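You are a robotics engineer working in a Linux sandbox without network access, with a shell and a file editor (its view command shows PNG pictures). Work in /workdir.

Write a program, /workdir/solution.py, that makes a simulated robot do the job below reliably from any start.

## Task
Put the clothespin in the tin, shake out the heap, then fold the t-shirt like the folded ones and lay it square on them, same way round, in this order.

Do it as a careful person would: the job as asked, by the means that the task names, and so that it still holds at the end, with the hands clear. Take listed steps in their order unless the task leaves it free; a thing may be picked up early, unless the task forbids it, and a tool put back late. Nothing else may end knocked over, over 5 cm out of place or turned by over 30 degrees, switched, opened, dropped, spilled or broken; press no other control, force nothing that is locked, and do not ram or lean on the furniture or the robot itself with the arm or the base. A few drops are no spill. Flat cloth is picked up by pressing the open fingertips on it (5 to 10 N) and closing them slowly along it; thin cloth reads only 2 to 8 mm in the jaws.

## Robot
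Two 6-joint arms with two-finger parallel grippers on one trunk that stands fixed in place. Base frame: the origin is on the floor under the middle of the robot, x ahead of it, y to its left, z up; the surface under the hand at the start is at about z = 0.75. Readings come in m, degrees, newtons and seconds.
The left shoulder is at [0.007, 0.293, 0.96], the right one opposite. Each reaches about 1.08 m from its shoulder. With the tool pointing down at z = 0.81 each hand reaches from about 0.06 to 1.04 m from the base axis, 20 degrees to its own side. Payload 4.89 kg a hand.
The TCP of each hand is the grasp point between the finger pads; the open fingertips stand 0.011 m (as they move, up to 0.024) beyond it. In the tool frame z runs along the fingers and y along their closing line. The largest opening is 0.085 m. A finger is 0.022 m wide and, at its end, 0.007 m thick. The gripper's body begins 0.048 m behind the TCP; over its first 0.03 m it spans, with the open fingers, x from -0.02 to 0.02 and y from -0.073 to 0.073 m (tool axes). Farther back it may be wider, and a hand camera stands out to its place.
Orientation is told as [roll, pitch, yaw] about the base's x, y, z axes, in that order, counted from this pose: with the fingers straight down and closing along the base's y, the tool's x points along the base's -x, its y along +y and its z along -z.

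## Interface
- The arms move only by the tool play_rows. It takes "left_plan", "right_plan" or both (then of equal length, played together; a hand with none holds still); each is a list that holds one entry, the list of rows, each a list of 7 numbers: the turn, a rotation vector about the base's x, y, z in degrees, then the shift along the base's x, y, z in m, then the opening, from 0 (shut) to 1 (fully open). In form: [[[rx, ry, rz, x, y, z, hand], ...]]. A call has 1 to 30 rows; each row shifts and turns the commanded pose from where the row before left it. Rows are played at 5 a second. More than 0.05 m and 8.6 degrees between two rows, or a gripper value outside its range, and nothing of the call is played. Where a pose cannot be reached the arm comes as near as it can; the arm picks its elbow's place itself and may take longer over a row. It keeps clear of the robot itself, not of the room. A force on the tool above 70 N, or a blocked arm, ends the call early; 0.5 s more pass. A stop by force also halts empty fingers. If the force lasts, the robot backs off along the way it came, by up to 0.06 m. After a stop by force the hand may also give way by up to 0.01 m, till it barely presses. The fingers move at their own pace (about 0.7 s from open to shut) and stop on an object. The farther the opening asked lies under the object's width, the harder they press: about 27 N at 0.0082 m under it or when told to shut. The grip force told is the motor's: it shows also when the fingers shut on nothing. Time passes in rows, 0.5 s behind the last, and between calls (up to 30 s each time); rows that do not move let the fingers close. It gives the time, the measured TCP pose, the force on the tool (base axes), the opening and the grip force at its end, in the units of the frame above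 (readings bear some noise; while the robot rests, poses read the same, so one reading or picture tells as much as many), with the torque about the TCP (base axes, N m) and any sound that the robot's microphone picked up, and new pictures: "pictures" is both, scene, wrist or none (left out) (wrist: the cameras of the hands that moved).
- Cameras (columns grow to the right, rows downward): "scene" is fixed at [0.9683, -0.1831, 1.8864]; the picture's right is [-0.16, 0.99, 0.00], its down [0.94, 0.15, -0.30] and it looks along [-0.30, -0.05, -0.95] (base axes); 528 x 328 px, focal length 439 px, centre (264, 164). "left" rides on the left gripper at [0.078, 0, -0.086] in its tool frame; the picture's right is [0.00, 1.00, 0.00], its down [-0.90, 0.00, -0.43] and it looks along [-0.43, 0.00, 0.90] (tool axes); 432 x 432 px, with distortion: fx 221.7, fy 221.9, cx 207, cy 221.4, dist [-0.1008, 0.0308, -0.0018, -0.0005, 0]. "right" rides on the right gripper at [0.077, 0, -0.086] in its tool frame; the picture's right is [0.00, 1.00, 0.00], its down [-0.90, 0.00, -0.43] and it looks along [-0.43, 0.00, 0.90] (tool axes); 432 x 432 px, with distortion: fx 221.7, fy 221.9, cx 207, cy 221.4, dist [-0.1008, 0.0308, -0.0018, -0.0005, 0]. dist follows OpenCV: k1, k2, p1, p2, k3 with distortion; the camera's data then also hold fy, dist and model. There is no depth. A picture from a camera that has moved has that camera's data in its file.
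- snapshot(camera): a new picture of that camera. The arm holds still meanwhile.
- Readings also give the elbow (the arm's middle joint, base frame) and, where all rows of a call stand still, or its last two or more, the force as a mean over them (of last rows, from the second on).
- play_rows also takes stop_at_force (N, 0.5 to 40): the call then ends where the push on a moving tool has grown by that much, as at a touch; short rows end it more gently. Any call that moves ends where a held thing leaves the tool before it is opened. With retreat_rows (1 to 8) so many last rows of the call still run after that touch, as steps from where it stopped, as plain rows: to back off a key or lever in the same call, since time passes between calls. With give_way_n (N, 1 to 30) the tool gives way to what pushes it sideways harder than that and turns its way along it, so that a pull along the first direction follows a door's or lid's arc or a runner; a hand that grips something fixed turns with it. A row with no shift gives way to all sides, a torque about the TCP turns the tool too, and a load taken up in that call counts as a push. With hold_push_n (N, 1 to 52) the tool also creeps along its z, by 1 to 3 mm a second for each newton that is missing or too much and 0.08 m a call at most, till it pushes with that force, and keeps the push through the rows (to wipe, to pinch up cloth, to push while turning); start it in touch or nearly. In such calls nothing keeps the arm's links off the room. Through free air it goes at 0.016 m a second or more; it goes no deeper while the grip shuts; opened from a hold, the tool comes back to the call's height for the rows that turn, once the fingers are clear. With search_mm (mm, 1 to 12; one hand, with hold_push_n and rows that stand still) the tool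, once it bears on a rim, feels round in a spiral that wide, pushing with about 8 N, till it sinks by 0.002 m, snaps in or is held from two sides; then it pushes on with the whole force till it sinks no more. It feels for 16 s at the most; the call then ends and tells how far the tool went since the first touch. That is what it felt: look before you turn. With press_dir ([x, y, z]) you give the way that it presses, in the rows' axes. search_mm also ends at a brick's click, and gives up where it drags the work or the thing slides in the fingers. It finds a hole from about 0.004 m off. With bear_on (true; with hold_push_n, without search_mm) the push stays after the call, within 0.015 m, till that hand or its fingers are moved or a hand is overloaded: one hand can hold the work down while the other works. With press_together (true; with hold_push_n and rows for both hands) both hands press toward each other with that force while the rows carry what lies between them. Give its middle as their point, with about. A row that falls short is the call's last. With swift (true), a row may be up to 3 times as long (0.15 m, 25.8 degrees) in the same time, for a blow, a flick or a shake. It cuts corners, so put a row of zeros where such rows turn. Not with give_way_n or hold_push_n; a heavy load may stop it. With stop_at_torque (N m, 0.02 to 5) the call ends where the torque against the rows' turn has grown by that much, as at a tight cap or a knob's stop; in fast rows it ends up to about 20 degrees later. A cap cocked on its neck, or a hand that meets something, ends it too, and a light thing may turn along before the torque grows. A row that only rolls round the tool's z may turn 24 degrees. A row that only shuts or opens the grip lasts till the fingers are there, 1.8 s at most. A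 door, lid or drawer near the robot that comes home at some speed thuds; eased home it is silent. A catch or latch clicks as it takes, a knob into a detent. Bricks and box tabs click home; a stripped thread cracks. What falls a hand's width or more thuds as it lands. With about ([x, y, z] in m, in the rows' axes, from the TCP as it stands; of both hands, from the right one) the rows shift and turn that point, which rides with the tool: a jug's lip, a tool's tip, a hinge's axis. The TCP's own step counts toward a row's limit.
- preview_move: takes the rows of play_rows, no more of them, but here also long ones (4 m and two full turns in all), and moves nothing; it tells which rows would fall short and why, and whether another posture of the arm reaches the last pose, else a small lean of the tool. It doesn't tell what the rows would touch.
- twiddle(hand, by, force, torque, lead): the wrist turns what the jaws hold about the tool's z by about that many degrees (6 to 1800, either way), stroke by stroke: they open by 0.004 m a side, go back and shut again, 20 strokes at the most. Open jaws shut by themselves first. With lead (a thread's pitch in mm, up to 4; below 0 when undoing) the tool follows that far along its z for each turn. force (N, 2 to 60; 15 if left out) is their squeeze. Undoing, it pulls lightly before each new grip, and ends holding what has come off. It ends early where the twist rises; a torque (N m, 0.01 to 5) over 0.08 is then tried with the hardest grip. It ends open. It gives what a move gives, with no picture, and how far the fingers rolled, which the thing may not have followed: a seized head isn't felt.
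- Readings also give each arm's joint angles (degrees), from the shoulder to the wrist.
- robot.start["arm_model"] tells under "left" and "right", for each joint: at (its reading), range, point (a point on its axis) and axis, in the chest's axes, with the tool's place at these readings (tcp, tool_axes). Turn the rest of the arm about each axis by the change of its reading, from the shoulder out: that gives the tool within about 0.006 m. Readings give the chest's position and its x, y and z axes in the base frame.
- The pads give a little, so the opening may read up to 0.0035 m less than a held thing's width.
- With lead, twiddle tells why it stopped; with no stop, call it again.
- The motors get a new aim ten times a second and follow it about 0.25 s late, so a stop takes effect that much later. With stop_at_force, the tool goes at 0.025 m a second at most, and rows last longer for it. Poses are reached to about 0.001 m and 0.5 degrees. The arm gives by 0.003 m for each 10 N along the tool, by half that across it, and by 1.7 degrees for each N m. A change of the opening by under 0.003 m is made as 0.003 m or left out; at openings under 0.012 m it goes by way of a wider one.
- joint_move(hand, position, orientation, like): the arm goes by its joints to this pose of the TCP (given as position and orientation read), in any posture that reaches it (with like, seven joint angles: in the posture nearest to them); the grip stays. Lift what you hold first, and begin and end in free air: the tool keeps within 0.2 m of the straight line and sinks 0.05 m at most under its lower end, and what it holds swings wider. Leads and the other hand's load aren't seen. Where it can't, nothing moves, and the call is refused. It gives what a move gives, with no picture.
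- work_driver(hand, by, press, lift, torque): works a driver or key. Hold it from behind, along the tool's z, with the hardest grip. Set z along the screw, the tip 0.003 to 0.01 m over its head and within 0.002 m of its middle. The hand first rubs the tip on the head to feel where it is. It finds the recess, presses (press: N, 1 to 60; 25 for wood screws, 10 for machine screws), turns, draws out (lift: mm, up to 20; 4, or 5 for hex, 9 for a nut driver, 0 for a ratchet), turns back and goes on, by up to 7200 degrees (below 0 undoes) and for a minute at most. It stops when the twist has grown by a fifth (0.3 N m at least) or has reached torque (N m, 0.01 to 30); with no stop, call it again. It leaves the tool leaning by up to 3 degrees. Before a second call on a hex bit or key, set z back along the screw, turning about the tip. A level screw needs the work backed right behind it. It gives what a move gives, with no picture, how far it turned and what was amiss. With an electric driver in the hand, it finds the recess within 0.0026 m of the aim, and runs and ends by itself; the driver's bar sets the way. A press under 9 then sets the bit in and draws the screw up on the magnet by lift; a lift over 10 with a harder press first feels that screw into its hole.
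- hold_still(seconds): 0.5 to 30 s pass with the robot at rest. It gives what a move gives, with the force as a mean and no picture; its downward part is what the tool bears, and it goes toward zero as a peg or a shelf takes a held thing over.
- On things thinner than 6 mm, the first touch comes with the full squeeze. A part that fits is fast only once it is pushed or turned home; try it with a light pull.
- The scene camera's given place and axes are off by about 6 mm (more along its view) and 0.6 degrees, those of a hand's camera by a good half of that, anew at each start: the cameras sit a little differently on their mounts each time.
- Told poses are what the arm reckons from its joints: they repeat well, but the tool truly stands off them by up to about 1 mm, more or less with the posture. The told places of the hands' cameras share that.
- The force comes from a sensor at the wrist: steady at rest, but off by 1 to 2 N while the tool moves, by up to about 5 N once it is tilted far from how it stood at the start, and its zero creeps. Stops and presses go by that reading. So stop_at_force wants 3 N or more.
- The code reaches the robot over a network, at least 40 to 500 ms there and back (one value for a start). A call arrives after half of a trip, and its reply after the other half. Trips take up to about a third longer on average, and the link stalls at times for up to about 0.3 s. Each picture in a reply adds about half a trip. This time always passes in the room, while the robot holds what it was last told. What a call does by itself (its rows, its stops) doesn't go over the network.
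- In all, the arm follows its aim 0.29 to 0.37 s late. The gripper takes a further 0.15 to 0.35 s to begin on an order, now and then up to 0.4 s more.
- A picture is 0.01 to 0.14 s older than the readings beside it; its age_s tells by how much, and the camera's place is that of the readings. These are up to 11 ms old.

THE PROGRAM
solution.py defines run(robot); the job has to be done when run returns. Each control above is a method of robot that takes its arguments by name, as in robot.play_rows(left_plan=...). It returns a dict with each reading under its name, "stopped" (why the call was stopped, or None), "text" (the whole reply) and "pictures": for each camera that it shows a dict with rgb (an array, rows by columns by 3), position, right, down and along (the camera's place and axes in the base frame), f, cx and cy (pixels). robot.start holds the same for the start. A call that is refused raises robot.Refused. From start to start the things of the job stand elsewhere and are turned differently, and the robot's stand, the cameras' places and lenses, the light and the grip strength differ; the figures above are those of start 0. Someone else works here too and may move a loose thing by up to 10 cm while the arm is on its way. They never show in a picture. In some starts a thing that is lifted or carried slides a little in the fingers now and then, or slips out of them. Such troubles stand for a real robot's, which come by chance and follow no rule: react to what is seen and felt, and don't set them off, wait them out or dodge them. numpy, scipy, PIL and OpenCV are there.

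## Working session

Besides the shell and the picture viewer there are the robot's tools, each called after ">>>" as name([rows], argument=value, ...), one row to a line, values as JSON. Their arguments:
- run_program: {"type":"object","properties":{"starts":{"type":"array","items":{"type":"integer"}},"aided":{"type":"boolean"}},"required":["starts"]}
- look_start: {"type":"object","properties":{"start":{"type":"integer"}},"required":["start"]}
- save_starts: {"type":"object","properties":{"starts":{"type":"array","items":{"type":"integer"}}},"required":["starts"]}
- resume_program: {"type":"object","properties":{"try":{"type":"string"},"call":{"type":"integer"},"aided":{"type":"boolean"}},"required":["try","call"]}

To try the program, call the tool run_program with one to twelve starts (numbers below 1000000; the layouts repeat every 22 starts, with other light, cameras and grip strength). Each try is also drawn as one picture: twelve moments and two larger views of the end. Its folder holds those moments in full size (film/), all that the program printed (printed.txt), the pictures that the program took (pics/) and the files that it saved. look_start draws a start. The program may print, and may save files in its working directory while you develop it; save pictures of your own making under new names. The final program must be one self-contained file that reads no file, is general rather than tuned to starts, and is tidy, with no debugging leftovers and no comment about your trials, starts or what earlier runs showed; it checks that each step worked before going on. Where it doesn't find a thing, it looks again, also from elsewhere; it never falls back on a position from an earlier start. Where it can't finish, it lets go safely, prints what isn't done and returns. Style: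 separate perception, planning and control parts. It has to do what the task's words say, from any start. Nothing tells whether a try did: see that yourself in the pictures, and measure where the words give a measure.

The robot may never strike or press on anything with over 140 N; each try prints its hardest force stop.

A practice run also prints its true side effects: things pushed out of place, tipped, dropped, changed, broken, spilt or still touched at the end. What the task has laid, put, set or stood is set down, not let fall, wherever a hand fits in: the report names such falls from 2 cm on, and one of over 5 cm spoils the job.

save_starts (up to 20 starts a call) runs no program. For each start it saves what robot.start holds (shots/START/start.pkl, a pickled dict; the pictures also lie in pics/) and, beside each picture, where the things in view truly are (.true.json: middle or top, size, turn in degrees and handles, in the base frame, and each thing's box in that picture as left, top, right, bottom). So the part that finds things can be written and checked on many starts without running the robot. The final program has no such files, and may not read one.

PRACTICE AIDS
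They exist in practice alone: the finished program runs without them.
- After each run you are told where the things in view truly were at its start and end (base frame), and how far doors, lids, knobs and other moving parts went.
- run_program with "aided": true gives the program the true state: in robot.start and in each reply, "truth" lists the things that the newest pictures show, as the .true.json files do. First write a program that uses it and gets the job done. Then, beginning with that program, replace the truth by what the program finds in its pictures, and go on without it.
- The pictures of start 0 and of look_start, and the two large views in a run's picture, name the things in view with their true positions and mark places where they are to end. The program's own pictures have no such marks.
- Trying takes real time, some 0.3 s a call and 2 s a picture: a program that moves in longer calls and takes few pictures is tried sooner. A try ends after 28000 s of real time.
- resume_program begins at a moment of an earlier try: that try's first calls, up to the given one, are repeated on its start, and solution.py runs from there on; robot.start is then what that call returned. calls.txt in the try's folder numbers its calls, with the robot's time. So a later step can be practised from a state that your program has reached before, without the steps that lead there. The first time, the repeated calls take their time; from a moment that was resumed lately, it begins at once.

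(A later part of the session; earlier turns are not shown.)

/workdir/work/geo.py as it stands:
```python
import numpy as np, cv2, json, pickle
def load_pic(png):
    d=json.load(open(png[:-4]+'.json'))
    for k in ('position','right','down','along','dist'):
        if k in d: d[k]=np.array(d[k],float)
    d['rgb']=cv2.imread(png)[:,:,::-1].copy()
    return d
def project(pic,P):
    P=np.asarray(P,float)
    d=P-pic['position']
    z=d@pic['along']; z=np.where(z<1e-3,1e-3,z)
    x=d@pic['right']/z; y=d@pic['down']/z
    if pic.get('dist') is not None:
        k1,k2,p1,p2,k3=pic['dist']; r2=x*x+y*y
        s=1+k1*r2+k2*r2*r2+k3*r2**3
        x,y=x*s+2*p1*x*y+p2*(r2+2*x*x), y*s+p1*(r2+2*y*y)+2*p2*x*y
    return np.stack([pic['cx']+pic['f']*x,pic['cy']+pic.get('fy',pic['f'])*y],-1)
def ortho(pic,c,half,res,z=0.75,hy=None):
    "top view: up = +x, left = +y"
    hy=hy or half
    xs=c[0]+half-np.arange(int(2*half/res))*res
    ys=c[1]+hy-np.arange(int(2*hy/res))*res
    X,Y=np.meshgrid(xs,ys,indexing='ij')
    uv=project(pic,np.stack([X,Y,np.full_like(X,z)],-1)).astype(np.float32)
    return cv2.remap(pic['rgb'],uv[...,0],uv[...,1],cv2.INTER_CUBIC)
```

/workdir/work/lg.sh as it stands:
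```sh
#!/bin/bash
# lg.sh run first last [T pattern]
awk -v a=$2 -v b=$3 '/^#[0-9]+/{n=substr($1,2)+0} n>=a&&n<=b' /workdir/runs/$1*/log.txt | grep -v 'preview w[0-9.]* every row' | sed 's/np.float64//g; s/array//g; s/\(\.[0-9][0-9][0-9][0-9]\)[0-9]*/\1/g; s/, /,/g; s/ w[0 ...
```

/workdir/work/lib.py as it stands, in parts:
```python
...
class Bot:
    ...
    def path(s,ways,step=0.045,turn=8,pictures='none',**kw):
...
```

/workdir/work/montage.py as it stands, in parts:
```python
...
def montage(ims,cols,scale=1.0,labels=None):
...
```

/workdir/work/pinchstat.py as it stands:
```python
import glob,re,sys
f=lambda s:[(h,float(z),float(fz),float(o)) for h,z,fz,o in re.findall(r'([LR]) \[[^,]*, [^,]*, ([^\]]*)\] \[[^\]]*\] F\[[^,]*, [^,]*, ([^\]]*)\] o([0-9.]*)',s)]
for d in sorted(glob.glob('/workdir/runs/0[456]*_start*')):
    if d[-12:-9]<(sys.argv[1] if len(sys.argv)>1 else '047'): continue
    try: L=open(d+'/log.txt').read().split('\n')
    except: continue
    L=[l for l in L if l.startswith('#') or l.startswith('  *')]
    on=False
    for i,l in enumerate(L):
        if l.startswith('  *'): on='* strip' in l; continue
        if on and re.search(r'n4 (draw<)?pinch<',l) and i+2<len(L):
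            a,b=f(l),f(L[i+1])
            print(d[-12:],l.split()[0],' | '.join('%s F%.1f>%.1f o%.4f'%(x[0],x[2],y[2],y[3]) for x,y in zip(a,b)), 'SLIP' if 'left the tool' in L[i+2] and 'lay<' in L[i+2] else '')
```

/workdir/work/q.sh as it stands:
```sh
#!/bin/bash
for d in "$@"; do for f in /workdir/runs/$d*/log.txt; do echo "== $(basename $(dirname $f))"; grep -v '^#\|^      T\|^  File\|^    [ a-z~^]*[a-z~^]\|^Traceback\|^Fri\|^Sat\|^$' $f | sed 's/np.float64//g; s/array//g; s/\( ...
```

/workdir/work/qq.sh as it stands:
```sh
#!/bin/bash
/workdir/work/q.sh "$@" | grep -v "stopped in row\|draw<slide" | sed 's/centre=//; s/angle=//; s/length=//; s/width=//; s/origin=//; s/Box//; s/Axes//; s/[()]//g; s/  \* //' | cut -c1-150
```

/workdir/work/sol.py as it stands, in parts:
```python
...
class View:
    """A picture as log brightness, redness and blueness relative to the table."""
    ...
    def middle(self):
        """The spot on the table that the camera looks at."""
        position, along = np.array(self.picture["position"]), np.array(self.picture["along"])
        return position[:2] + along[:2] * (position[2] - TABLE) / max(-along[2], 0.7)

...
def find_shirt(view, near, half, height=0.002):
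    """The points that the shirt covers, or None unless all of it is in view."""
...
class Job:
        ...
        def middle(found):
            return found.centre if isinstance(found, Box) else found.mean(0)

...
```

>>> run_program(starts=[308,309,325,326,328,329,310,313])

```text
start 308: the program ran to its end; ended at 326 s after 166 calls; force stops 0; side effects: none; picture: runs/063_start308/film.png
truly, at the start (base frame, m): clothespin middle [0.696, -0.314, 0.758], turned -82.0 degrees; peg tin top [0.913, -0.587, 0.754], turned -97.0 degrees; blue t-shirt middle [0.653, 0.151, 0.782], its own corners (two of the hem, then the upper outer ends) [[0.658, 0.072, 0.751], [0.649, 0.144, 0.751], [0.751, 0.201, 0.751], [0.576, 0.095, 0.751]], the middle of its top edge [0.675, 0.235, 0.755], 20% lying open; folded t-shirt middle [0.696, -0.597, 0.781], turned -87.0 degrees; sponge middle [0.87, 0.2, 0.766]; folded t-shirt middle [0.696, -0.605, 0.76], turned -90.0 degrees
truly, at the end (base frame, m): clothespin middle [0.911, -0.588, 0.762], turned -97.0 degrees; peg tin top [0.913, -0.587, 0.754], turned -97.0 degrees; blue t-shirt middle [0.681, -0.59, 0.807], its own corners (two of the hem, then the upper outer ends) [[0.741, -0.57, 0.808], [0.735, -0.597, 0.802], [0.69, -0.628, 0.8], [0.705, -0.559, 0.811]], the middle of its top edge [0.805, -0.603, 0.792], 29% lying open; folded t-shirt middle [0.691, -0.584, 0.781], turned -87.0 degrees; folded t-shirt middle [0.694, -0.583, 0.76], turned -87.0 degrees
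truly, parts that move: glue gun trigger slides from 0 (shut) to 12 (open) mm: -0 at the start, -0 to -0 on the way, -0 at the end

start 309: the program ran to its end; ended at 391 s after 205 calls; force stops 0; side effects: none; picture: runs/063_start309/film.png
truly, at the start (base frame, m): clothespin middle [0.676, -0.416, 0.758], turned 114.0 degrees; peg tin top [0.867, -0.736, 0.754], turned -91.0 degrees; blue t-shirt middle [0.644, -0.066, 0.782], its own corners (two of the hem, then the upper outer ends) [[0.648, -0.145, 0.751], [0.64, -0.073, 0.751], [0.742, -0.017, 0.751], [0.567, -0.121, 0.751]], the middle of its top edge [0.667, 0.018, 0.755], 21% lying open; folded t-shirt middle [0.66, -0.756, 0.781], turned -89.0 degrees; folded t-shirt middle [0.659, -0.765, 0.76], turned -92.0 degrees; sponge middle [0.82, 0.05, 0.766]; tin middle [0.867, -0.736, 0.767], turned -91.0 degrees
truly, at the end (base frame, m): clothespin middle [0.864, -0.743, 0.762], turned 90.0 degrees; peg tin top [0.867, -0.736, 0.754], turned -91.0 degrees; blue t-shirt middle [0.642, -0.751, 0.804], its own corners (two of the hem, then the upper outer ends) [[0.694, -0.711, 0.797], [0.692, -0.822, 0.801], [0.649, -0.784, 0.797], [0.668, -0.722, 0.806]], the middle of its top edge [0.776, -0.751, 0.788], 34% lying open

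start 325: the program ran to its end; ended at 253 s after 172 calls; force stops 0; side effects: none; picture: runs/063_start325/film.png
truly, at the start (base frame, m): clothespin middle [0.586, -0.092, 0.758], turned -92.0 degrees; peg tin top [0.815, -0.361, 0.754], turned -95.0 degrees; blue t-shirt middle [0.546, 0.352, 0.782], its own corners (two of the hem, then the upper outer ends) [[0.547, 0.273, 0.751], [0.542, 0.346, 0.751], [0.647, 0.397, 0.751], [0.467, 0.301, 0.751]], the middle of its top edge [0.572, 0.435, 0.755], 21% lying open; folded t-shirt middle [0.601, -0.438, 0.781], turned -88.0 degrees; sponge middle [0.77, 0.4, 0.766]; folded t-shirt middle [0.6, -0.446, 0.76], turned -91.0 degrees; tin middle [0.815, -0.361, 0.767], turned -95.0 degrees; pencil middle [0.85, 0.31, 0.754], turned -2.0 degrees; rose stem middle [0.88, 0.255, 0.752], turned 2.0 degrees
truly, at the end (base frame, m): clothespin middle [0.814, -0.359, 0.762], turned -95.0 degrees; peg tin top [0.815, -0.361, 0.754], turned -95.0 degrees; blue t-shirt middle [0.593, -0.437, 0.805], its own corners (two of the hem, then the upper outer ends) [[0.656, -0.405, 0.796], [0.647, -0.472, 0.799], [0.618, -0.498, 0.806], [0.612, -0.394, 0.8]], the middle of its top edge [0.717, -0.435, 0.789], 30% lying open; folded t-shirt middle [0.601, -0.438, 0.781], turned -88.0 degrees; folded t-shirt middle [0.6, -0.446, 0.76], turned -91.0 degrees; sponge middle [0.77, 0.4, 0.766]; tin middle [0.815, -0.361, 0.767], turned -95.0 degrees

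start 326: the program ran to its end; ended at 257 s after 171 calls; force stops 0; side effects: none; picture: runs/063_start326/film.png
truly, at the start (base frame, m): clothespin middle [0.64, -0.034, 0.758], turned 44.0 degrees; peg tin top [0.857, -0.342, 0.754], turned -92.0 degrees; blue t-shirt middle [0.603, 0.37, 0.782], its own corners (two of the hem, then the upper outer ends) [[0.618, 0.292, 0.751], [0.601, 0.362, 0.751], [0.695, 0.432, 0.751], [0.534, 0.305, 0.751]], the middle of its top edge [0.615, 0.456, 0.755], 20% lying open; folded t-shirt middle [0.65, -0.32, 0.781], turned -94.0 degrees; sponge middle [0.82, 0.45, 0.766]; folded t-shirt middle [0.648, -0.332, 0.76], turned -97.0 degrees
truly, at the end (base frame, m): clothespin middle [0.855, -0.339, 0.762], turned 89.0 degrees; peg tin top [0.857, -0.342, 0.754], turned -92.0 degrees; blue t-shirt middle [0.642, -0.32, 0.806], its own corners (two of the hem, then the upper outer ends) [[0.708, -0.295, 0.8], [0.691, -0.364, 0.8], [0.653, -0.361, 0.802], [0.67, -0.303, 0.797]], the middle of its top edge [0.765, -0.335, 0.791], 29% lying open; folded t-shirt middle [0.65, -0.32, 0.781], turned -94.0 degrees; folded t-shirt middle [0.648, -0.332, 0.76], turned -97.0 degrees

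start 328: the program ran to its end; ended at 278 s after 177 calls; force stops 0; side effects: none; picture: runs/063_start328/film.png
truly, at the start (base frame, m): clothespin middle [0.441, 0.399, 0.758], turned -19.0 degrees; peg tin top [0.664, 0.12, 0.754], turned -93.0 degrees; blue t-shirt middle [0.402, 0.773, 0.782], its own corners (two of the hem, then the upper outer ends) [[0.413, 0.695, 0.751], [0.399, 0.766, 0.751], [0.495, 0.831, 0.751], [0.33, 0.712, 0.751]], the middle of its top edge [0.417, 0.859, 0.755], 21% lying open; folded t-shirt middle [0.447, 0.009, 0.781], turned -83.0 degrees; folded t-shirt middle [0.449, 0.004, 0.76], turned -86.0 degrees; tin middle [0.664, 0.12, 0.767], turned -93.0 degrees; rose stem middle [0.73, 0.67, 0.752], turned 0.0 degrees; rose stem middle [0.73, 0.705, 0.752], turned 2.0 degrees; pencil middle [0.7, 0.76, 0.754], turned -2.0 degrees; sponge middle [0.62, 0.85, 0.766]; paper square middle [0.82, 0.56, 0.751], its own corners [[0.767, 0.606, 0.75], [0.774, 0.507, 0.751], [0.873, 0.513, 0.75], [0.867, 0.613, 0.751]], 100% lying open; paper offcut middle [0.751, 0.833, 0.75], its own corners [[0.731, 0.84, 0.75], [0.747, 0.803, 0.75], [0.75, 0.802, 0.75], [0.77, 0.858, 0.75]], 100% lying open; wide three-petal cone middle [0.832, 0.096, 0.768], its own corners [[0.797, 0.13, 0.766], [0.805, 0.057, 0.759], [0.823, 0.057, 0.78], [0.858, 0.102, 0.753]], 49% lying open
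truly, at the end (base frame, m): clothespin middle [0.667, 0.124, 0.762], turned -94.0 degrees; peg tin top [0.664, 0.12, 0.754], turned -93.0 degrees; blue t-shirt middle [0.449, 0.015, 0.805], its own corners (two of the hem, then the upper outer ends) [[0.54, 0.039, 0.807], [0.535, -0.04, 0.799], [0.454, -0.035, 0.801], [0.445, 0.092, 0.801]], the middle of its top edge [0.559, 0.028, 0.79], 30% lying open; tin middle [0.664, 0.12, 0.767], turned -93.0 degrees; glue bottle middle [0.88, -0.345, 0.827], turned -128.0 degrees

start 329: the program ran to its end; ended at 210 s after 153 calls; force stops 0; side effects: none; picture: runs/063_start329/film.png
truly, at the start (base frame, m): clothespin middle [0.554, -0.205, 0.758], turned -13.0 degrees; peg tin top [0.769, -0.456, 0.754], turned -91.0 degrees; blue t-shirt middle [0.518, 0.18, 0.782], its own corners (two of the hem, then the upper outer ends) [[0.533, 0.102, 0.751], [0.516, 0.173, 0.751], [0.61, 0.241, 0.751], [0.449, 0.116, 0.751]], the middle of its top edge [0.531, 0.266, 0.755], 21% lying open; folded t-shirt middle [0.553, -0.428, 0.781], turned -86.0 degrees; folded t-shirt middle [0.555, -0.435, 0.76], turned -89.0 degrees; tin middle [0.769, -0.456, 0.767], turned -91.0 degrees; sponge middle [0.72, 0.3, 0.766]; pencil middle [0.8, 0.21, 0.754], turned -2.0 degrees; rose stem middle [0.83, 0.155, 0.752], turned 2.0 degrees; rose stem middle [0.83, 0.12, 0.752], turned 0.0 degrees; wide three-petal cone middle [0.932, -0.454, 0.768], its own corners [[0.897, -0.42, 0.766], [0.904, -0.493, 0.759], [0.923, -0.493, 0.78], [0.957, -0.448, 0.753]], 49% lying open; paper offcut middle [0.851, 0.283, 0.75], its own corners [[0.831, 0.29, 0.75], [0.847, 0.253, 0.75], [0.85, 0.252, 0.75], [0.87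, 0.308, 0.75]], 100% lying open
truly, at the end (base frame, m): clothespin middle [0.768, -0.458, 0.762], turned -90.0 degrees; peg tin top [0.769, -0.456, 0.754], turned -91.0 degrees; blue t-shirt middle [0.549, -0.43, 0.807], its own corners (two of the hem, then the upper outer ends) [[0.616, -0.412, 0.814], [0.633, -0.454, 0.806], [0.563, -0.472, 0.808], [0.545, -0.397, 0.801]], the middle of its top edge [0.661, -0.42, 0.793], 27% lying open; folded t-shirt middle [0.553, -0.428, 0.781], turned -86.0 degrees; folded t-shirt middle [0.555, -0.435, 0.76], turned -89.0 degrees; sponge middle [0.72, 0.3, 0.766]; tin middle [0.769, -0.456, 0.767], turned -91.0 degrees

start 310: the program ran to its end; ended at 311 s after 166 calls; force stops 0; side effects: none; picture: runs/063_start310/film.png
truly, at the start (base frame, m): clothespin middle [0.665, -0.111, 0.758], turned -148.0 degrees; peg tin top [0.868, -0.422, 0.754], turned -77.0 degrees; blue t-shirt middle [0.642, 0.311, 0.782], its own corners (two of the hem, then the upper outer ends) [[0.645, 0.232, 0.751], [0.638, 0.304, 0.751], [0.741, 0.358, 0.751], [0.564, 0.258, 0.751]], the middle of its top edge [0.666, 0.394, 0.755], 20% lying open; folded t-shirt middle [0.653, -0.455, 0.781], turned -87.0 degrees; folded t-shirt middle [0.655, -0.461, 0.76], turned -89.0 degrees; tin middle [0.868, -0.422, 0.767], turned -77.0 degrees
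truly, at the end (base frame, m): clothespin middle [0.865, -0.421, 0.762], turned -78.0 degrees; peg tin top [0.868, -0.422, 0.754], turned -77.0 degrees; blue t-shirt middle [0.636, -0.446, 0.806], its own corners (two of the hem, then the upper outer ends) [[0.691, -0.411, 0.803], [0.7, -0.483, 0.805], [0.651, -0.479, 0.8], [0.661, -0.41, 0.808]], the middle of its top edge [0.759, -0.454, 0.792], 30% lying open; folded t-shirt middle [0.643, -0.443, 0.781], turned -87.0 degrees; folded t-shirt middle [0.646, -0.446, 0.76], turned -89.0 degrees; sponge middle [0.82, 0.35, 0.766]

start 313: the program ran to its end; ended at 232 s after 158 calls; force stops 0; side effects: none; picture: runs/063_start313/film.png
truly, at the start (base frame, m): clothespin middle [0.476, 0.046, 0.758], turned 74.0 degrees; peg tin top [0.71, -0.3, 0.754], turned -90.0 degrees; blue t-shirt middle [0.459, 0.399, 0.782], its own corners (two of the hem, then the upper outer ends) [[0.465, 0.32, 0.751], [0.455, 0.392, 0.751], [0.556, 0.45, 0.751], [0.383, 0.342, 0.751]], the middle of its top edge [0.48, 0.483, 0.755], 21% lying open; sponge middle [0.67, 0.5, 0.766]; pencil middle [0.75, 0.41, 0.754], turned -2.0 degrees; paper offcut middle [0.801, 0.483, 0.75], its own corners [[0.781, 0.49, 0.75], [0.797, 0.453, 0.75], [0.8, 0.452, 0.75], [0.82, 0.508, 0.75]], 100% lying open; rose stem middle [0.78, 0.355, 0.752], turned 2.0 degrees; rose stem middle [0.78, 0.32, 0.752], turned 0.0 degrees
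truly, at the end (base frame, m): clothespin middle [0.709, -0.3, 0.762], turned 90.0 degrees; peg tin top [0.71, -0.3, 0.754], turned -90.0 degrees; blue t-shirt middle [0.509, -0.314, 0.805], its own corners (two of the hem, then the upper outer ends) [[0.569, -0.287, 0.805], [0.565, -0.343, 0.801], [0.536, -0.336, 0.809], [0.546, -0.288, 0.81]], the middle of its top edge [0.633, -0.316, 0.785], 30% lying open; folded t-shirt middle [0.513, -0.322, 0.781], turned -88.0 degrees; folded t-shirt middle [0.512, -0.33, 0.76], turned -91.0 degrees; sponge middle [0.67, 0.5, 0.766]; tin middle [0.71, -0.3, 0.767], turned -90.0 degrees; pencil middle [0.75, 0.41, 0.754], turned -2.0 degrees; rose stem middle [0.78, 0.355, 0.752], turned 2.0 degrees; rose stem middle [0.78, 0.32, 0.752], turned 0.0 degrees; paper offcut middle [0.801, 0.483, 0.75], its own corners [[0.781, 0.49, 0.75], [0.797, 0.453, 0.75], [0.8, 0.452, 0.75], [0.82, 0.508, 0.75]], 100% lying open
```

```bash
cd /workdir && bash work/qq.sh 063 | grep -v "^pile\|^body" | cut -c1-120
```

```text
== 063_start308
area 0.029 hem None
area 0.090 hem [ 0.654, -0.303], 12
area 0.136 hem [ 0.574, -0.258], 10
bulge 0.084
bulge -0.009
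bulge 0.098
bulge 0.003
strip [ 0.778, -0.231], 9.310, 0.422, 0.170 0.994
packet [ 0.631, -0.254], -170.017, 0.219, 0.175 0.975 0.003 0.605
packet [ 0.707, -0.161], 6.770, 0.224, 0.169 0.975 0.005 0.918
packet [ 0.675, -0.41 ], 7.393, 0.221, 0.177 0.996 0.004 0.557
misfit 0.009
END Sat Dec 26 04:26:53 2026 wall 1414
== 063_start309
area 0.029 hem None
area 0.097 hem [ 0.541, -0.398], 358
area 0.135 hem [ 0.552, -0.469], 22
bulge 0.088
bulge 0.051
bulge 0.008
bulge 0.097
bulge 0.037
bulge 0.013
bulge 0.004
strip [ 0.736, -0.388], 24.151, 0.424, 0.185 0.958
packet [ 0.588, -0.462], -155.749, 0.240, 0.192 0.931 0.009 0.858
packet [ 0.643, -0.197], 1.624, 0.237, 0.187 0.969 0.010 0.751
packet [ 0.636, -0.451], 4.330, 0.230, 0.198 0.990 0.003 0.377
misfit 0.012
END Sat Dec 26 04:30:36 2026 wall 1642
== 063_start310
area 0.029 hem None
area 0.099 hem [ 0.537, -0.094], 2
area 0.138 hem [ 0.538, -0.15 ], 8
bulge 0.106
bulge -0.001
bulge 0.088
bulge -0.002
strip [ 0.741, -0.123], 5.572, 0.427, 0.175 0.986
packet [ 0.592, -0.134], -175.090, 0.222, 0.179 0.992 0.007 0.505
packet [ 0.657, -0.136], 6.053, 0.229, 0.175 0.995 0.007 0.657
packet [ 0.644, -0.426], 6.731, 0.222, 0.180 0.998 0.004 0.466
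misfit 0.011
END Sat Dec 26 04:27:00 2026 wall 1477
== 063_start313
area 0.029 hem None
area 0.094 hem [ 0.444, -0.03 ], 10
area 0.141 hem [0.388, 0.01 ], 6
bulge 0.104
bulge -0.011
bulge 0.087
bulge -0.007
strip [0.593, 0.023], 5.572, 0.429, 0.169 1.006
packet [0.434, 0.008], -173.240, 0.234, 0.172 0.972 0.002 0.694
packet [ 0.487, -0.005], 4.234, 0.232, 0.170 0.980 0.004 0.842
packet [ 0.513, -0.313], 3.563, 0.224, 0.181 0.979 0.006 0.435
misfit 0.013
END Sat Dec 26 04:24:44 2026 wall 1338
== 063_start325
trouble: the load slipped or the hands were held up
area 0.029 hem None
area 0.091 hem [ 0.678, -0.147], 22
area 0.138 hem [ 0.511, -0.146], 20
bulge 0.098
bulge 0.000
bulge 0.091
bulge -0.000
strip [ 0.702, -0.072], 20.854, 0.429, 0.178 1.000
packet [ 0.56 , -0.127], -156.695, 0.235, 0.180 0.970 0.006 0.435
packet [ 0.599, -0.13 ], 2.977, 0.234, 0.177 0.952 0.004 0.594
packet [ 0.597, -0.437], 5.797, 0.229, 0.181 0.974 0.002 0.384
misfit 0.011
END Sat Dec 26 04:23:24 2026 wall 1254
== 063_start326
trouble: the fingers missed the clothespin
area 0.030 hem None
area 0.091 hem [ 0.627, -0.052], 6
area 0.136 hem [ 0.534, -0.021], 358
bulge 0.097
bulge 0.003
bulge 0.089
bulge -0.003
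strip [ 0.735, -0.018], 358.608, 0.425, 0.174 1.007
packet [ 0.585, -0.011], -178.675, 0.216, 0.181 0.984 0.004 0.463
packet [ 0.645, -0.011], -5.536, 0.225, 0.178 0.952 0.003 0.588
packet [ 0.649, -0.32 ], -3.548, 0.222, 0.180 0.995 0.003 0.402
misfit 0.008
END Sat Dec 26 04:26:05 2026 wall 1416
== 063_start328
area 0.029 hem None
area 0.035 hem None
area 0.091 hem [0.523, 0.312], 20
area 0.136 hem [0.384, 0.304], 20
bulge 0.093
bulge 0.057
bulge 0.002
bulge 0.105
bulge -0.008
strip [0.57 , 0.381], 21.238, 0.422, 0.173 0.979
packet [0.439, 0.319], -161.417, 0.210, 0.192 0.925 0.003 0.931
packet [0.483, 0.317], 11.408, 0.210, 0.191 0.933 0.006 0.829
packet [0.456, 0.015], 8.862, 0.215, 0.196 0.956 0.008 0.589
misfit 0.016
END Sat Dec 26 04:27:35 2026 wall 1510
== 063_start329
area 0.029 hem None
area 0.094 hem [ 0.437, -0.109], 10
area 0.130 hem [ 0.427, -0.116], 354
bulge 0.088
bulge -0.001
bulge 0.090
bulge -0.004
strip [ 0.629, -0.138], 352.754, 0.421, 0.167 0.998
packet [ 0.486, -0.115], 172.820, 0.214, 0.172 0.973 0.007 0.599
packet [ 0.554, -0.105], 4.190, 0.211, 0.168 0.968 0.004 0.714
packet [ 0.555, -0.428], 4.763, 0.206, 0.179 0.968 0.004 0.671
misfit 0.012
END Sat Dec 26 04:22:18 2026 wall 1188
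```

```bash
cd /workdir && cat > work/ends.py <<'E'
"ends.py run: last hand-camera view of the pile from above, per start"
import sys,glob,re; sys.path.insert(0,'/workdir/work')
from geo import *; from montage import montage; import sol
ims=[];lab=[]
for a in sys.argv[1:]:
  for d in sorted(glob.glob('/workdir/runs/'+a+'*')):
    for f in sorted(glob.glob(d+'/pics/*.png'))[::-1][:3]:
        p=load_pic(f); v=sol.View(p,0.085); pts=sol.find_shirt(v,v.middle(),0.42,0.059)
        if pts is not None: break
    c=pts.mean(0) if pts is not None else v.middle()
    im=ortho(p,c,0.16,0.001,0.80)[:,:,::-1].copy(); im=np.clip(im*(215/np.percentile(im,95)),0,255).astype(np.uint8)
    ims.append(im); lab.append(d.split('start')[-1])
cv2.imwrite('/workdir/work/o.png',montage(ims,min(4,len(ims)),1,lab))
E
python3 work/ends.py 063
```

```text
(no output)
```

View /workdir/work/o.png

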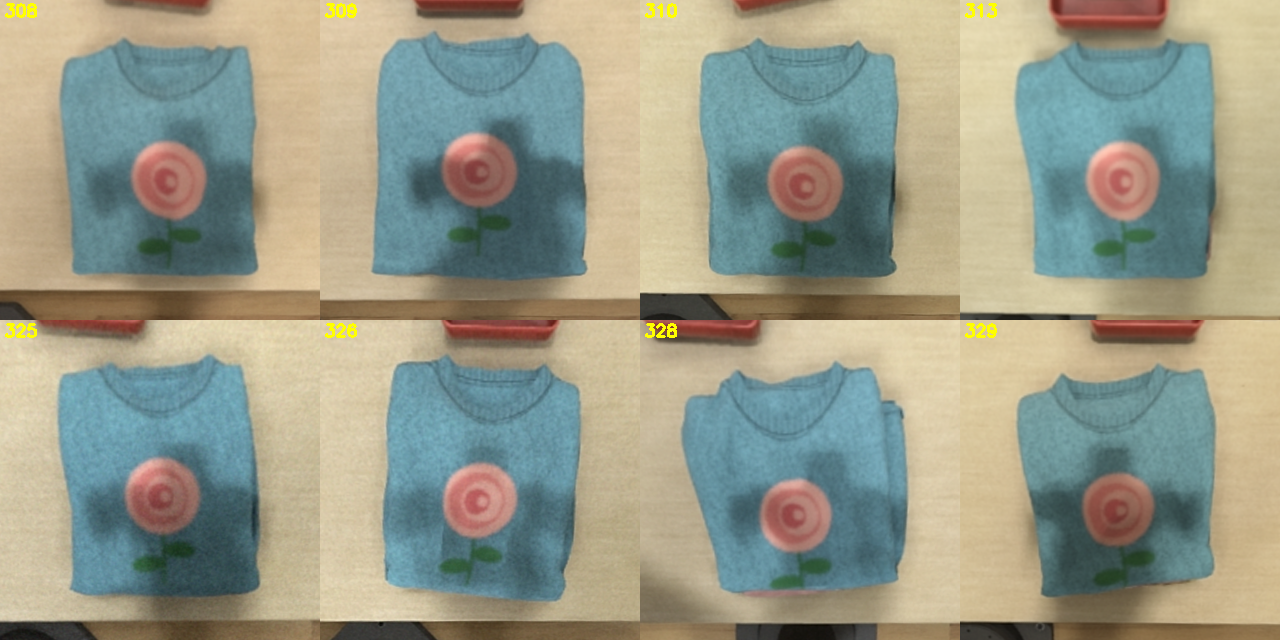

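View /workdir/runs/063_start309/film.png

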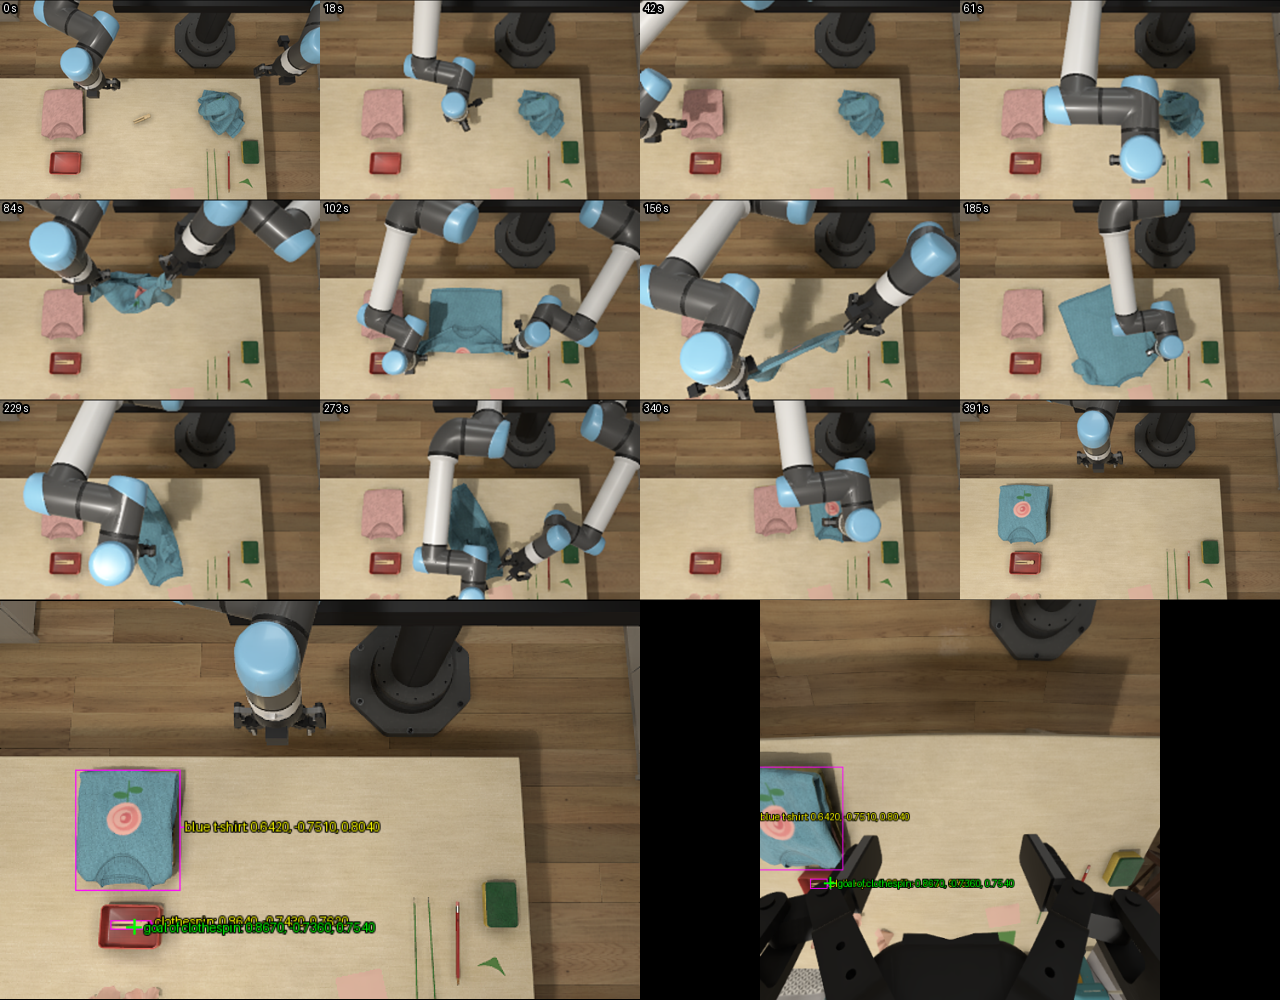

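```bash
cd /workdir && cp work/sol.py work/sol_v9.py && bash work/qq.sh 063 | grep "==\|^pile" | cut -c1-100 | awk '/==/{print;n=0;next} n++<1'; python3 work/pk.py 063_start328 063_start329 063_start313; python3 work/pinchstat.py 063
```

```text
== 063_start308
pile [ 0.691, -0.6  ], 3.772, 0.227, 0.190 0.041
== 063_start309
pile [ 0.653, -0.758], 2.214, 0.226, 0.188 0.041
== 063_start310
pile [ 0.648, -0.457], 3.751, 0.229, 0.190 0.041
== 063_start313
pile [ 0.509, -0.32 ], 2.516, 0.228, 0.189 0.041
== 063_start325
pile [ 0.595, -0.438], 3.214, 0.229, 0.190 0.041
== 063_start326
pile [ 0.644, -0.319], -2.831, 0.228, 0.190 0.041
== 063_start328
pile [0.447, 0.011], 7.594, 0.225, 0.188 0.040
== 063_start329
pile [ 0.55 , -0.427], 4.422, 0.223, 0.186 0.041
063_start308 #116 L F2.6>5.9 o0.0028 | R F3.7>5.7 o0.0037 
063_start309 #152 L F6.3>6.2 o0.0024 | R F5.2>7.1 o0.0010 
063_start310 #116 L F4.6>4.9 o0.0020 | R F3.9>5.4 o0.0020 
063_start313 #119 L F5.2>9.0 o0.0029 | R F6.0>6.5 o0.0032 
063_start325 #136 L F3.3>6.6 o0.0048 | R F3.0>5.6 o0.0019 
063_start326 #135 L F3.2>6.2 o0.0036 | R F3.9>5.1 o0.0015 
063_start328 #141 L F4.7>6.7 o0.0015 | R F1.3>6.2 o0.0031 
063_start329 #117 L F3.0>6.1 o0.0026 | R F4.8>6.1 o0.0026 
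```

View /workdir/work/o.png

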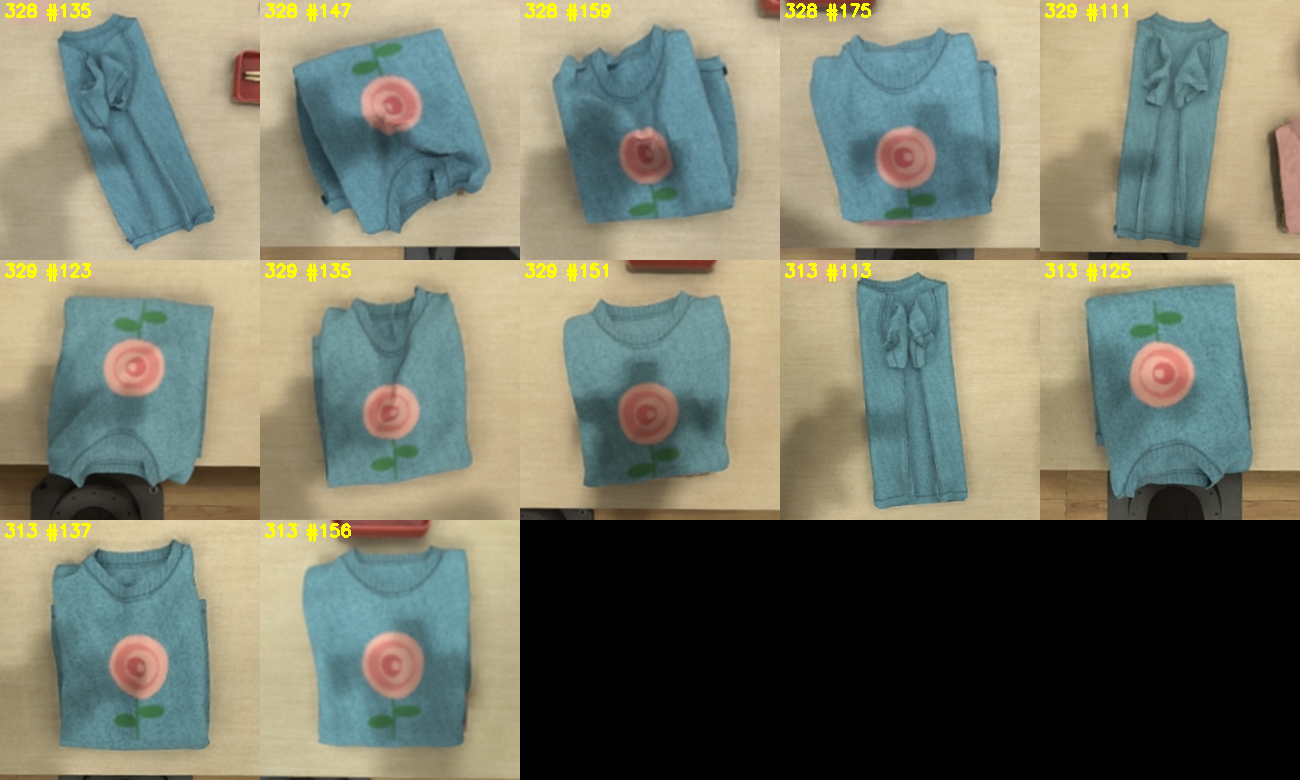

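```bash
cd /workdir && W=230 bash work/lg.sh 063_start328 135 147;  W=230 bash work/lg.sh 054_start273 116 126; cat work/halves.py
```

```text
#135 snapshot {'camera': 'left'} view<look<look<locate
  * strip Box(centre=([0.57 ,0.381]),angle=(21.2384),length=(0.4225),width=(0.1732)) 0.9799
#138 220.7 n9 travel<pinch<move_cloth L [0.741,0.514,0.854] [0,0,-39] F[0.5,0.1,0.0] o0.0440 R [0.767,0.36,0.856] [0,-42,51] F[0.1,2.1,-1.2] o0.0443 
#139 snapshot {'camera': 'left'} view<pinch<move_cloth
#140 snapshot {'camera': 'right'} view<pinch<move_cloth
#141 222.6 n4 pinch<move_cloth<fold_across L [0.74,0.514,0.775] [0,0,-39] F[-0.1,-0.3,4.7] o0.0443 R [0.768,0.36,0.776] [0,-42,51] F[0.9,1.5,1.3] o0.0443 
#142 224.0 n3 draw<pinch<move_cloth L [0.726,0.498,0.778] [0,0,-39] F[1.8,0.9,6.7] o0.0015 R [0.75,0.372,0.778] [0,-42,51] F[2.6,-0.4,6.2] o0.0031 
#143 229.0 n20 lay<move_cloth<fold_across L [0.32,0.338,0.795] [-6,1,-99] F[0.5,-0.6,0.4] o0.0012 R [0.358,0.23,0.791] [-16,26,168] F[0.1,1.1,0.6] o0.0031 
#144 231.0 n6 draw<lay<move_cloth L [0.293,0.326,0.894] [-9,2,-99] F[-0.8,1.9,0.9] o0.0313 R [0.331,0.218,0.892] [-16,26,168] F[1.0,-1.1,-1.0] o0.0307 
#146 235.3 n17 travel<look<look L [0.526,0.337,1.055] [0,7,0] F[0.1,-0.6,-0.2] o0.0849 R [0.52,-0.299,1.061] [0,0,0] F[0.4,-0.2,0.3] o0.0853 
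#147 snapshot {'camera': 'left'} view<look<look<locate
  * packet Box(centre=([0.439,0.319]),angle=(-161.4170),length=(0.2106),width=(0.1921)) 0.9254 0.0037 0.9319
#118 236.0 n9 travel<pinch<move_cloth L [0.769,0.457,0.853] [0,0,-64] F[1.7,0.0,0.0] o0.0444 R [0.805,0.305,0.855] [0,48,-109] F[-1.7,0.1,1.3] o0.0440 
#119 snapshot {'camera': 'left'} view<pinch<move_cloth
#120 snapshot {'camera': 'right'} view<pinch<move_cloth
#121 238.9 n4 pinch<move_cloth<fold_across L [0.77,0.458,0.776] [0,0,-64] F[0.5,-0.2,4.2] o0.0448 R [0.806,0.306,0.777] [0,48,-108] F[-2.4,-0.2,4.6] o0.0440 
#122 240.6 n3 draw<pinch<move_cloth L [0.751,0.448,0.778] [0,0,-64] F[2.4,0.6,4.8] o0.0020 R [0.785,0.311,0.778] [1,48,-108] F[-0.2,-0.3,4.7] o0.0028 
#123 246.6 n20 lay<move_cloth<fold_across L [0.349,0.247,0.794] [24,4,-62] F[1.5,-0.7,-0.8] o0.0020 R [0.417,0.142,0.792] [22,-21,-23] F[-1.5,0.2,2.6] o0.0024 
#124 248.8 n6 draw<lay<move_cloth L [0.319,0.234,0.892] [30,0,-64] F[0.5,-1.2,-1.0] o0.0308 R [0.39,0.129,0.891] [23,-21,-23] F[-1.3,-0.6,2.1] o0.0312 
#126 251.7 n7 travel<look<look L [0.567,0.253,1.056] [1,7,0] F[0.5,-0.2,0.4] o0.0853 R [0.52,-0.3,1.06] [0,0,0] F[-0.7,-0.3,0.7] o0.0853 
import sys,glob,re; sys.path.insert(0,'/workdir/work')
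from geo import *; import sol
from sol import *
def nums(l): return [float(x) for x in re.findall(r'-?\d+\.\d*(?:e-?\d+)?',l.replace('float64',''))]
for pat in sys.argv[1:]:
  for d in sorted(glob.glob('/workdir/runs/'+pat+'*')):
    L=open(d+'/log.txt').read().split('\n'); fs=[f for f in sorted(glob.glob(d+'/pics/*.png')) if '/000_' not in f]
    k=-1; body=None; out=[]; n=sum('snapshot' in l and l.startswith('#') for l in L); fs=fs[-n:]
    for l in L:
        if 'snapshot' in l and l.startswith('#'): k+=1
        if l.startswith('  * pile') and body is None: pw=nums(l)[4]
        if l.startswith('  * body'): b=nums(l); body=Box(np.array(b[:2]),*b[2:5])
        if l.startswith('  * bulge'):
            p=find_shirt(View(load_pic(fs[k]),0.085),body.centre,0.42,0.008)
            s,v=body.axes.local(p); lo,hi=edges_across(s,v,np.array([-0.19,-0.1,0,0.1,0.16]))
            out.append((hi,lo))
        if l.startswith('  * strip'): break
    if len(out)>=2: print(d[14:],'pile %.3f'%pw,'first',(out[0][0]*1000).round().astype(int),'then',(out[-1][0]*1000).round().astype(int),(out[-1][1]*1000).round().astype(int),len(out))
```

```bash
cd /workdir && W=200 bash work/lg.sh 063_start326 7 40 | grep -v "^#[0-9]* snapshot"; W=200 bash work/lg.sh 054_start267 7 24 clothespin| grep -v "^#[0-9]* snapshot"
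```

```text
#8 8.1 n4 travel<approach<pick_peg L [0.52,0.517,1.06] [0,0,0] F[-0.6,-0.2,-0.3] o0.0852 R [0.639,-0.034,0.854] [0,0,46] F[0.6,0.0,0.4] o0.0852 
#10 10.3 n2 pick_peg<put_peg_in_tin R [0.639,-0.035,0.797] [0,0,46] F[0.0,-0.1,0.1] o0.0444 
#11 12.1 n1 pick_peg<put_peg_in_tin R [0.639,-0.035,0.774] [0,0,46] F[0.1,0.2,0.3] o0.0444 
#12 13.8 n1 pick_peg<put_peg_in_tin R [0.639,-0.035,0.776] [0,0,46] F[-0.4,0.0,0.0] o0.0000 
  * trouble: the fingers missed the clothespin
#13 15.8 n6 let_go<done L [0.52,0.516,1.072] [0,0,0] F[-0.1,-0.3,-0.8] o0.0399 R [0.639,-0.036,0.922] [0,0,46] F[0.1,0.1,-0.6] o0.0399 
#15 18.3 n6 travel<look<look L [0.52,0.3,1.06] [0,0,0] F[-0.2,0.2,0.1] o0.0852 R [0.907,-0.343,0.99] [0,4,0] F[-0.5,0.1,-0.1] o0.0852 
#18 21.8 n4 travel<look<look L [0.521,0.515,1.06] [0,0,0] F[-0.3,-0.3,-0.6] o0.0852 R [0.705,-0.033,0.984] [0,7,0] F[0.1,-0.5,-0.2] o0.0852 
#21 24.8 n3 travel<approach<pick_peg L [0.52,0.536,1.06] [0,0,0] F[-0.5,-0.4,0.3] o0.0852 R [0.579,-0.015,0.853] [0,0,39] F[0.1,-0.2,0.2] o0.0852 
#23 27.0 n2 pick_peg<put_peg_in_tin R [0.578,-0.014,0.797] [0,0,39] F[0.0,0.0,0.7] o0.0440 
#24 28.8 n1 pick_peg<put_peg_in_tin R [0.578,-0.014,0.775] [0,0,39] F[0.1,-0.2,0.6] o0.0440 
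#25 30.5 n1 pick_peg<put_peg_in_tin R [0.578,-0.013,0.777] [0,0,39] F[-0.1,0.1,-0.1] o0.0172 
#26 34.2 n14 carry<put_peg_in_tin R [0.854,-0.342,0.829] [0,0,88] F[0.1,0.6,0.0] o0.0168 
#28 37.5 n2 put_peg_in_tin<done R [0.855,-0.341,0.783] [0,0,88] F[0.1,-0.6,1.3] o0.0168 STOP stopped in row 2 (right hand): the force on the tool changed by as much as was asked; the commanded pose no
      > stopped in row 2 (right hand): the force on the tool changed by as much as was asked; the commanded pose now lies on the row's line,as far along as the tool got
#29 39.0 n1 put_peg_in_tin<done R [0.855,-0.341,0.782] [0,0,88] F[0.1,-0.3,0.6] o0.0316 
#30 40.3 n2 put_peg_in_tin<done R [0.855,-0.341,0.862] [0,0,88] F[-0.2,0.1,0.0] o0.0316 
#32 42.7 n7 travel<look<look L [0.52,0.3,1.06] [0,0,0] F[-0.3,-0.1,-0.1] o0.0852 R [0.907,-0.342,0.989] [0,3,0] F[-0.3,-0.2,-0.7] o0.0852 
#35 45.1 n2 travel<look<look L [0.52,0.3,1.06] [0,0,0] F[-0.5,-0.6,-0.6] o0.0852 R [0.723,-0.288,1.036] [0,7,0] F[0.3,-0.3,-0.7] o0.0852 
#38 47.1 n3 travel<approach<feel_height L [0.52,0.3,1.06] [0,0,0] F[-0.5,0.1,-0.8] o0.0852 R [0.645,-0.319,0.871] [0,1,0] F[0.3,0.0,0.2] o0.0852 
#39 51.0 n3 feel_height<survey R [0.644,-0.319,0.802] [0,0,0] F[0.1,0.2,-0.2] o0.0852 STOP stopped in row 3 (right hand): the force on the tool changed by as much as was asked; the commanded pose now 
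      > stopped in row 3 (right hand): the force on the tool changed by as much as was asked; the commanded pose now lies on the row's line,as far along as the tool got
#40 52.2 n2 draw<feel_height<survey R [0.644,-0.319,0.871] [0,0,0] F[0.1,0.2,-0.6] o0.0852 
  * pile Box(centre=([ 0.644,-0.319]),angle=(-2.8314),length=(0.2281),width=(0.1904)) 0.0416
#8 9.3 n4 travel<look<look L [0.519,0.299,1.06] [0,0,0] F[0.1,-0.3,0.0] o0.0851 R [0.666,-0.452,1.205] [0,7,0] F[0.2,-0.3,-0.4] o0.0851 
#11 11.9 n3 travel<look<look L [0.668,0.45,1.205] [0,7,0] F[0.1,0.5,0.1] o0.0851 R [0.521,-0.299,1.061] [0,0,0] F[0.3,-0.3,0.3] o0.0851 
#14 13.5 n3 travel<look<look L [0.52,0.3,1.06] [0,0,0] F[-0.2,0.0,0.6] o0.0851 R [0.467,-0.301,1.205] [0,7,0] F[0.0,-0.2,0.1] o0.0851 
#17 15.6 n4 travel<look<look L [0.52,0.513,1.061] [0,0,0] F[-0.2,-0.3,0.1] o0.0851 R [0.411,-0.037,0.985] [0,7,0] F[0.3,0.2,-0.6] o0.0851 
#20 17.2 n3 travel<approach<pick_peg L [0.52,0.517,1.06] [0,0,0] F[-0.2,-0.4,0.2] o0.0851 R [0.342,-0.032,0.854] [0,0,5] F[0.4,-0.3,-0.3] o0.0851 
#22 19.0 n2 pick_peg<put_peg_in_tin R [0.341,-0.029,0.796] [0,0,5] F[0.0,-0.3,-0.3] o0.0441 
      T clothespin [0.37,-0.116,0.758] -176.0
#23 20.6 n1 pick_peg<put_peg_in_tin R [0.34,-0.03,0.775] [0,0,5] F[0.4,-0.2,-0.1] o0.0441 
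#24 22.1 n1 pick_peg<put_peg_in_tin R [0.341,-0.03,0.777] [0,0,5] F[-0.1,-0.1,-0.1] o0.0000 
  * trouble: the fingers missed the clothespin
```

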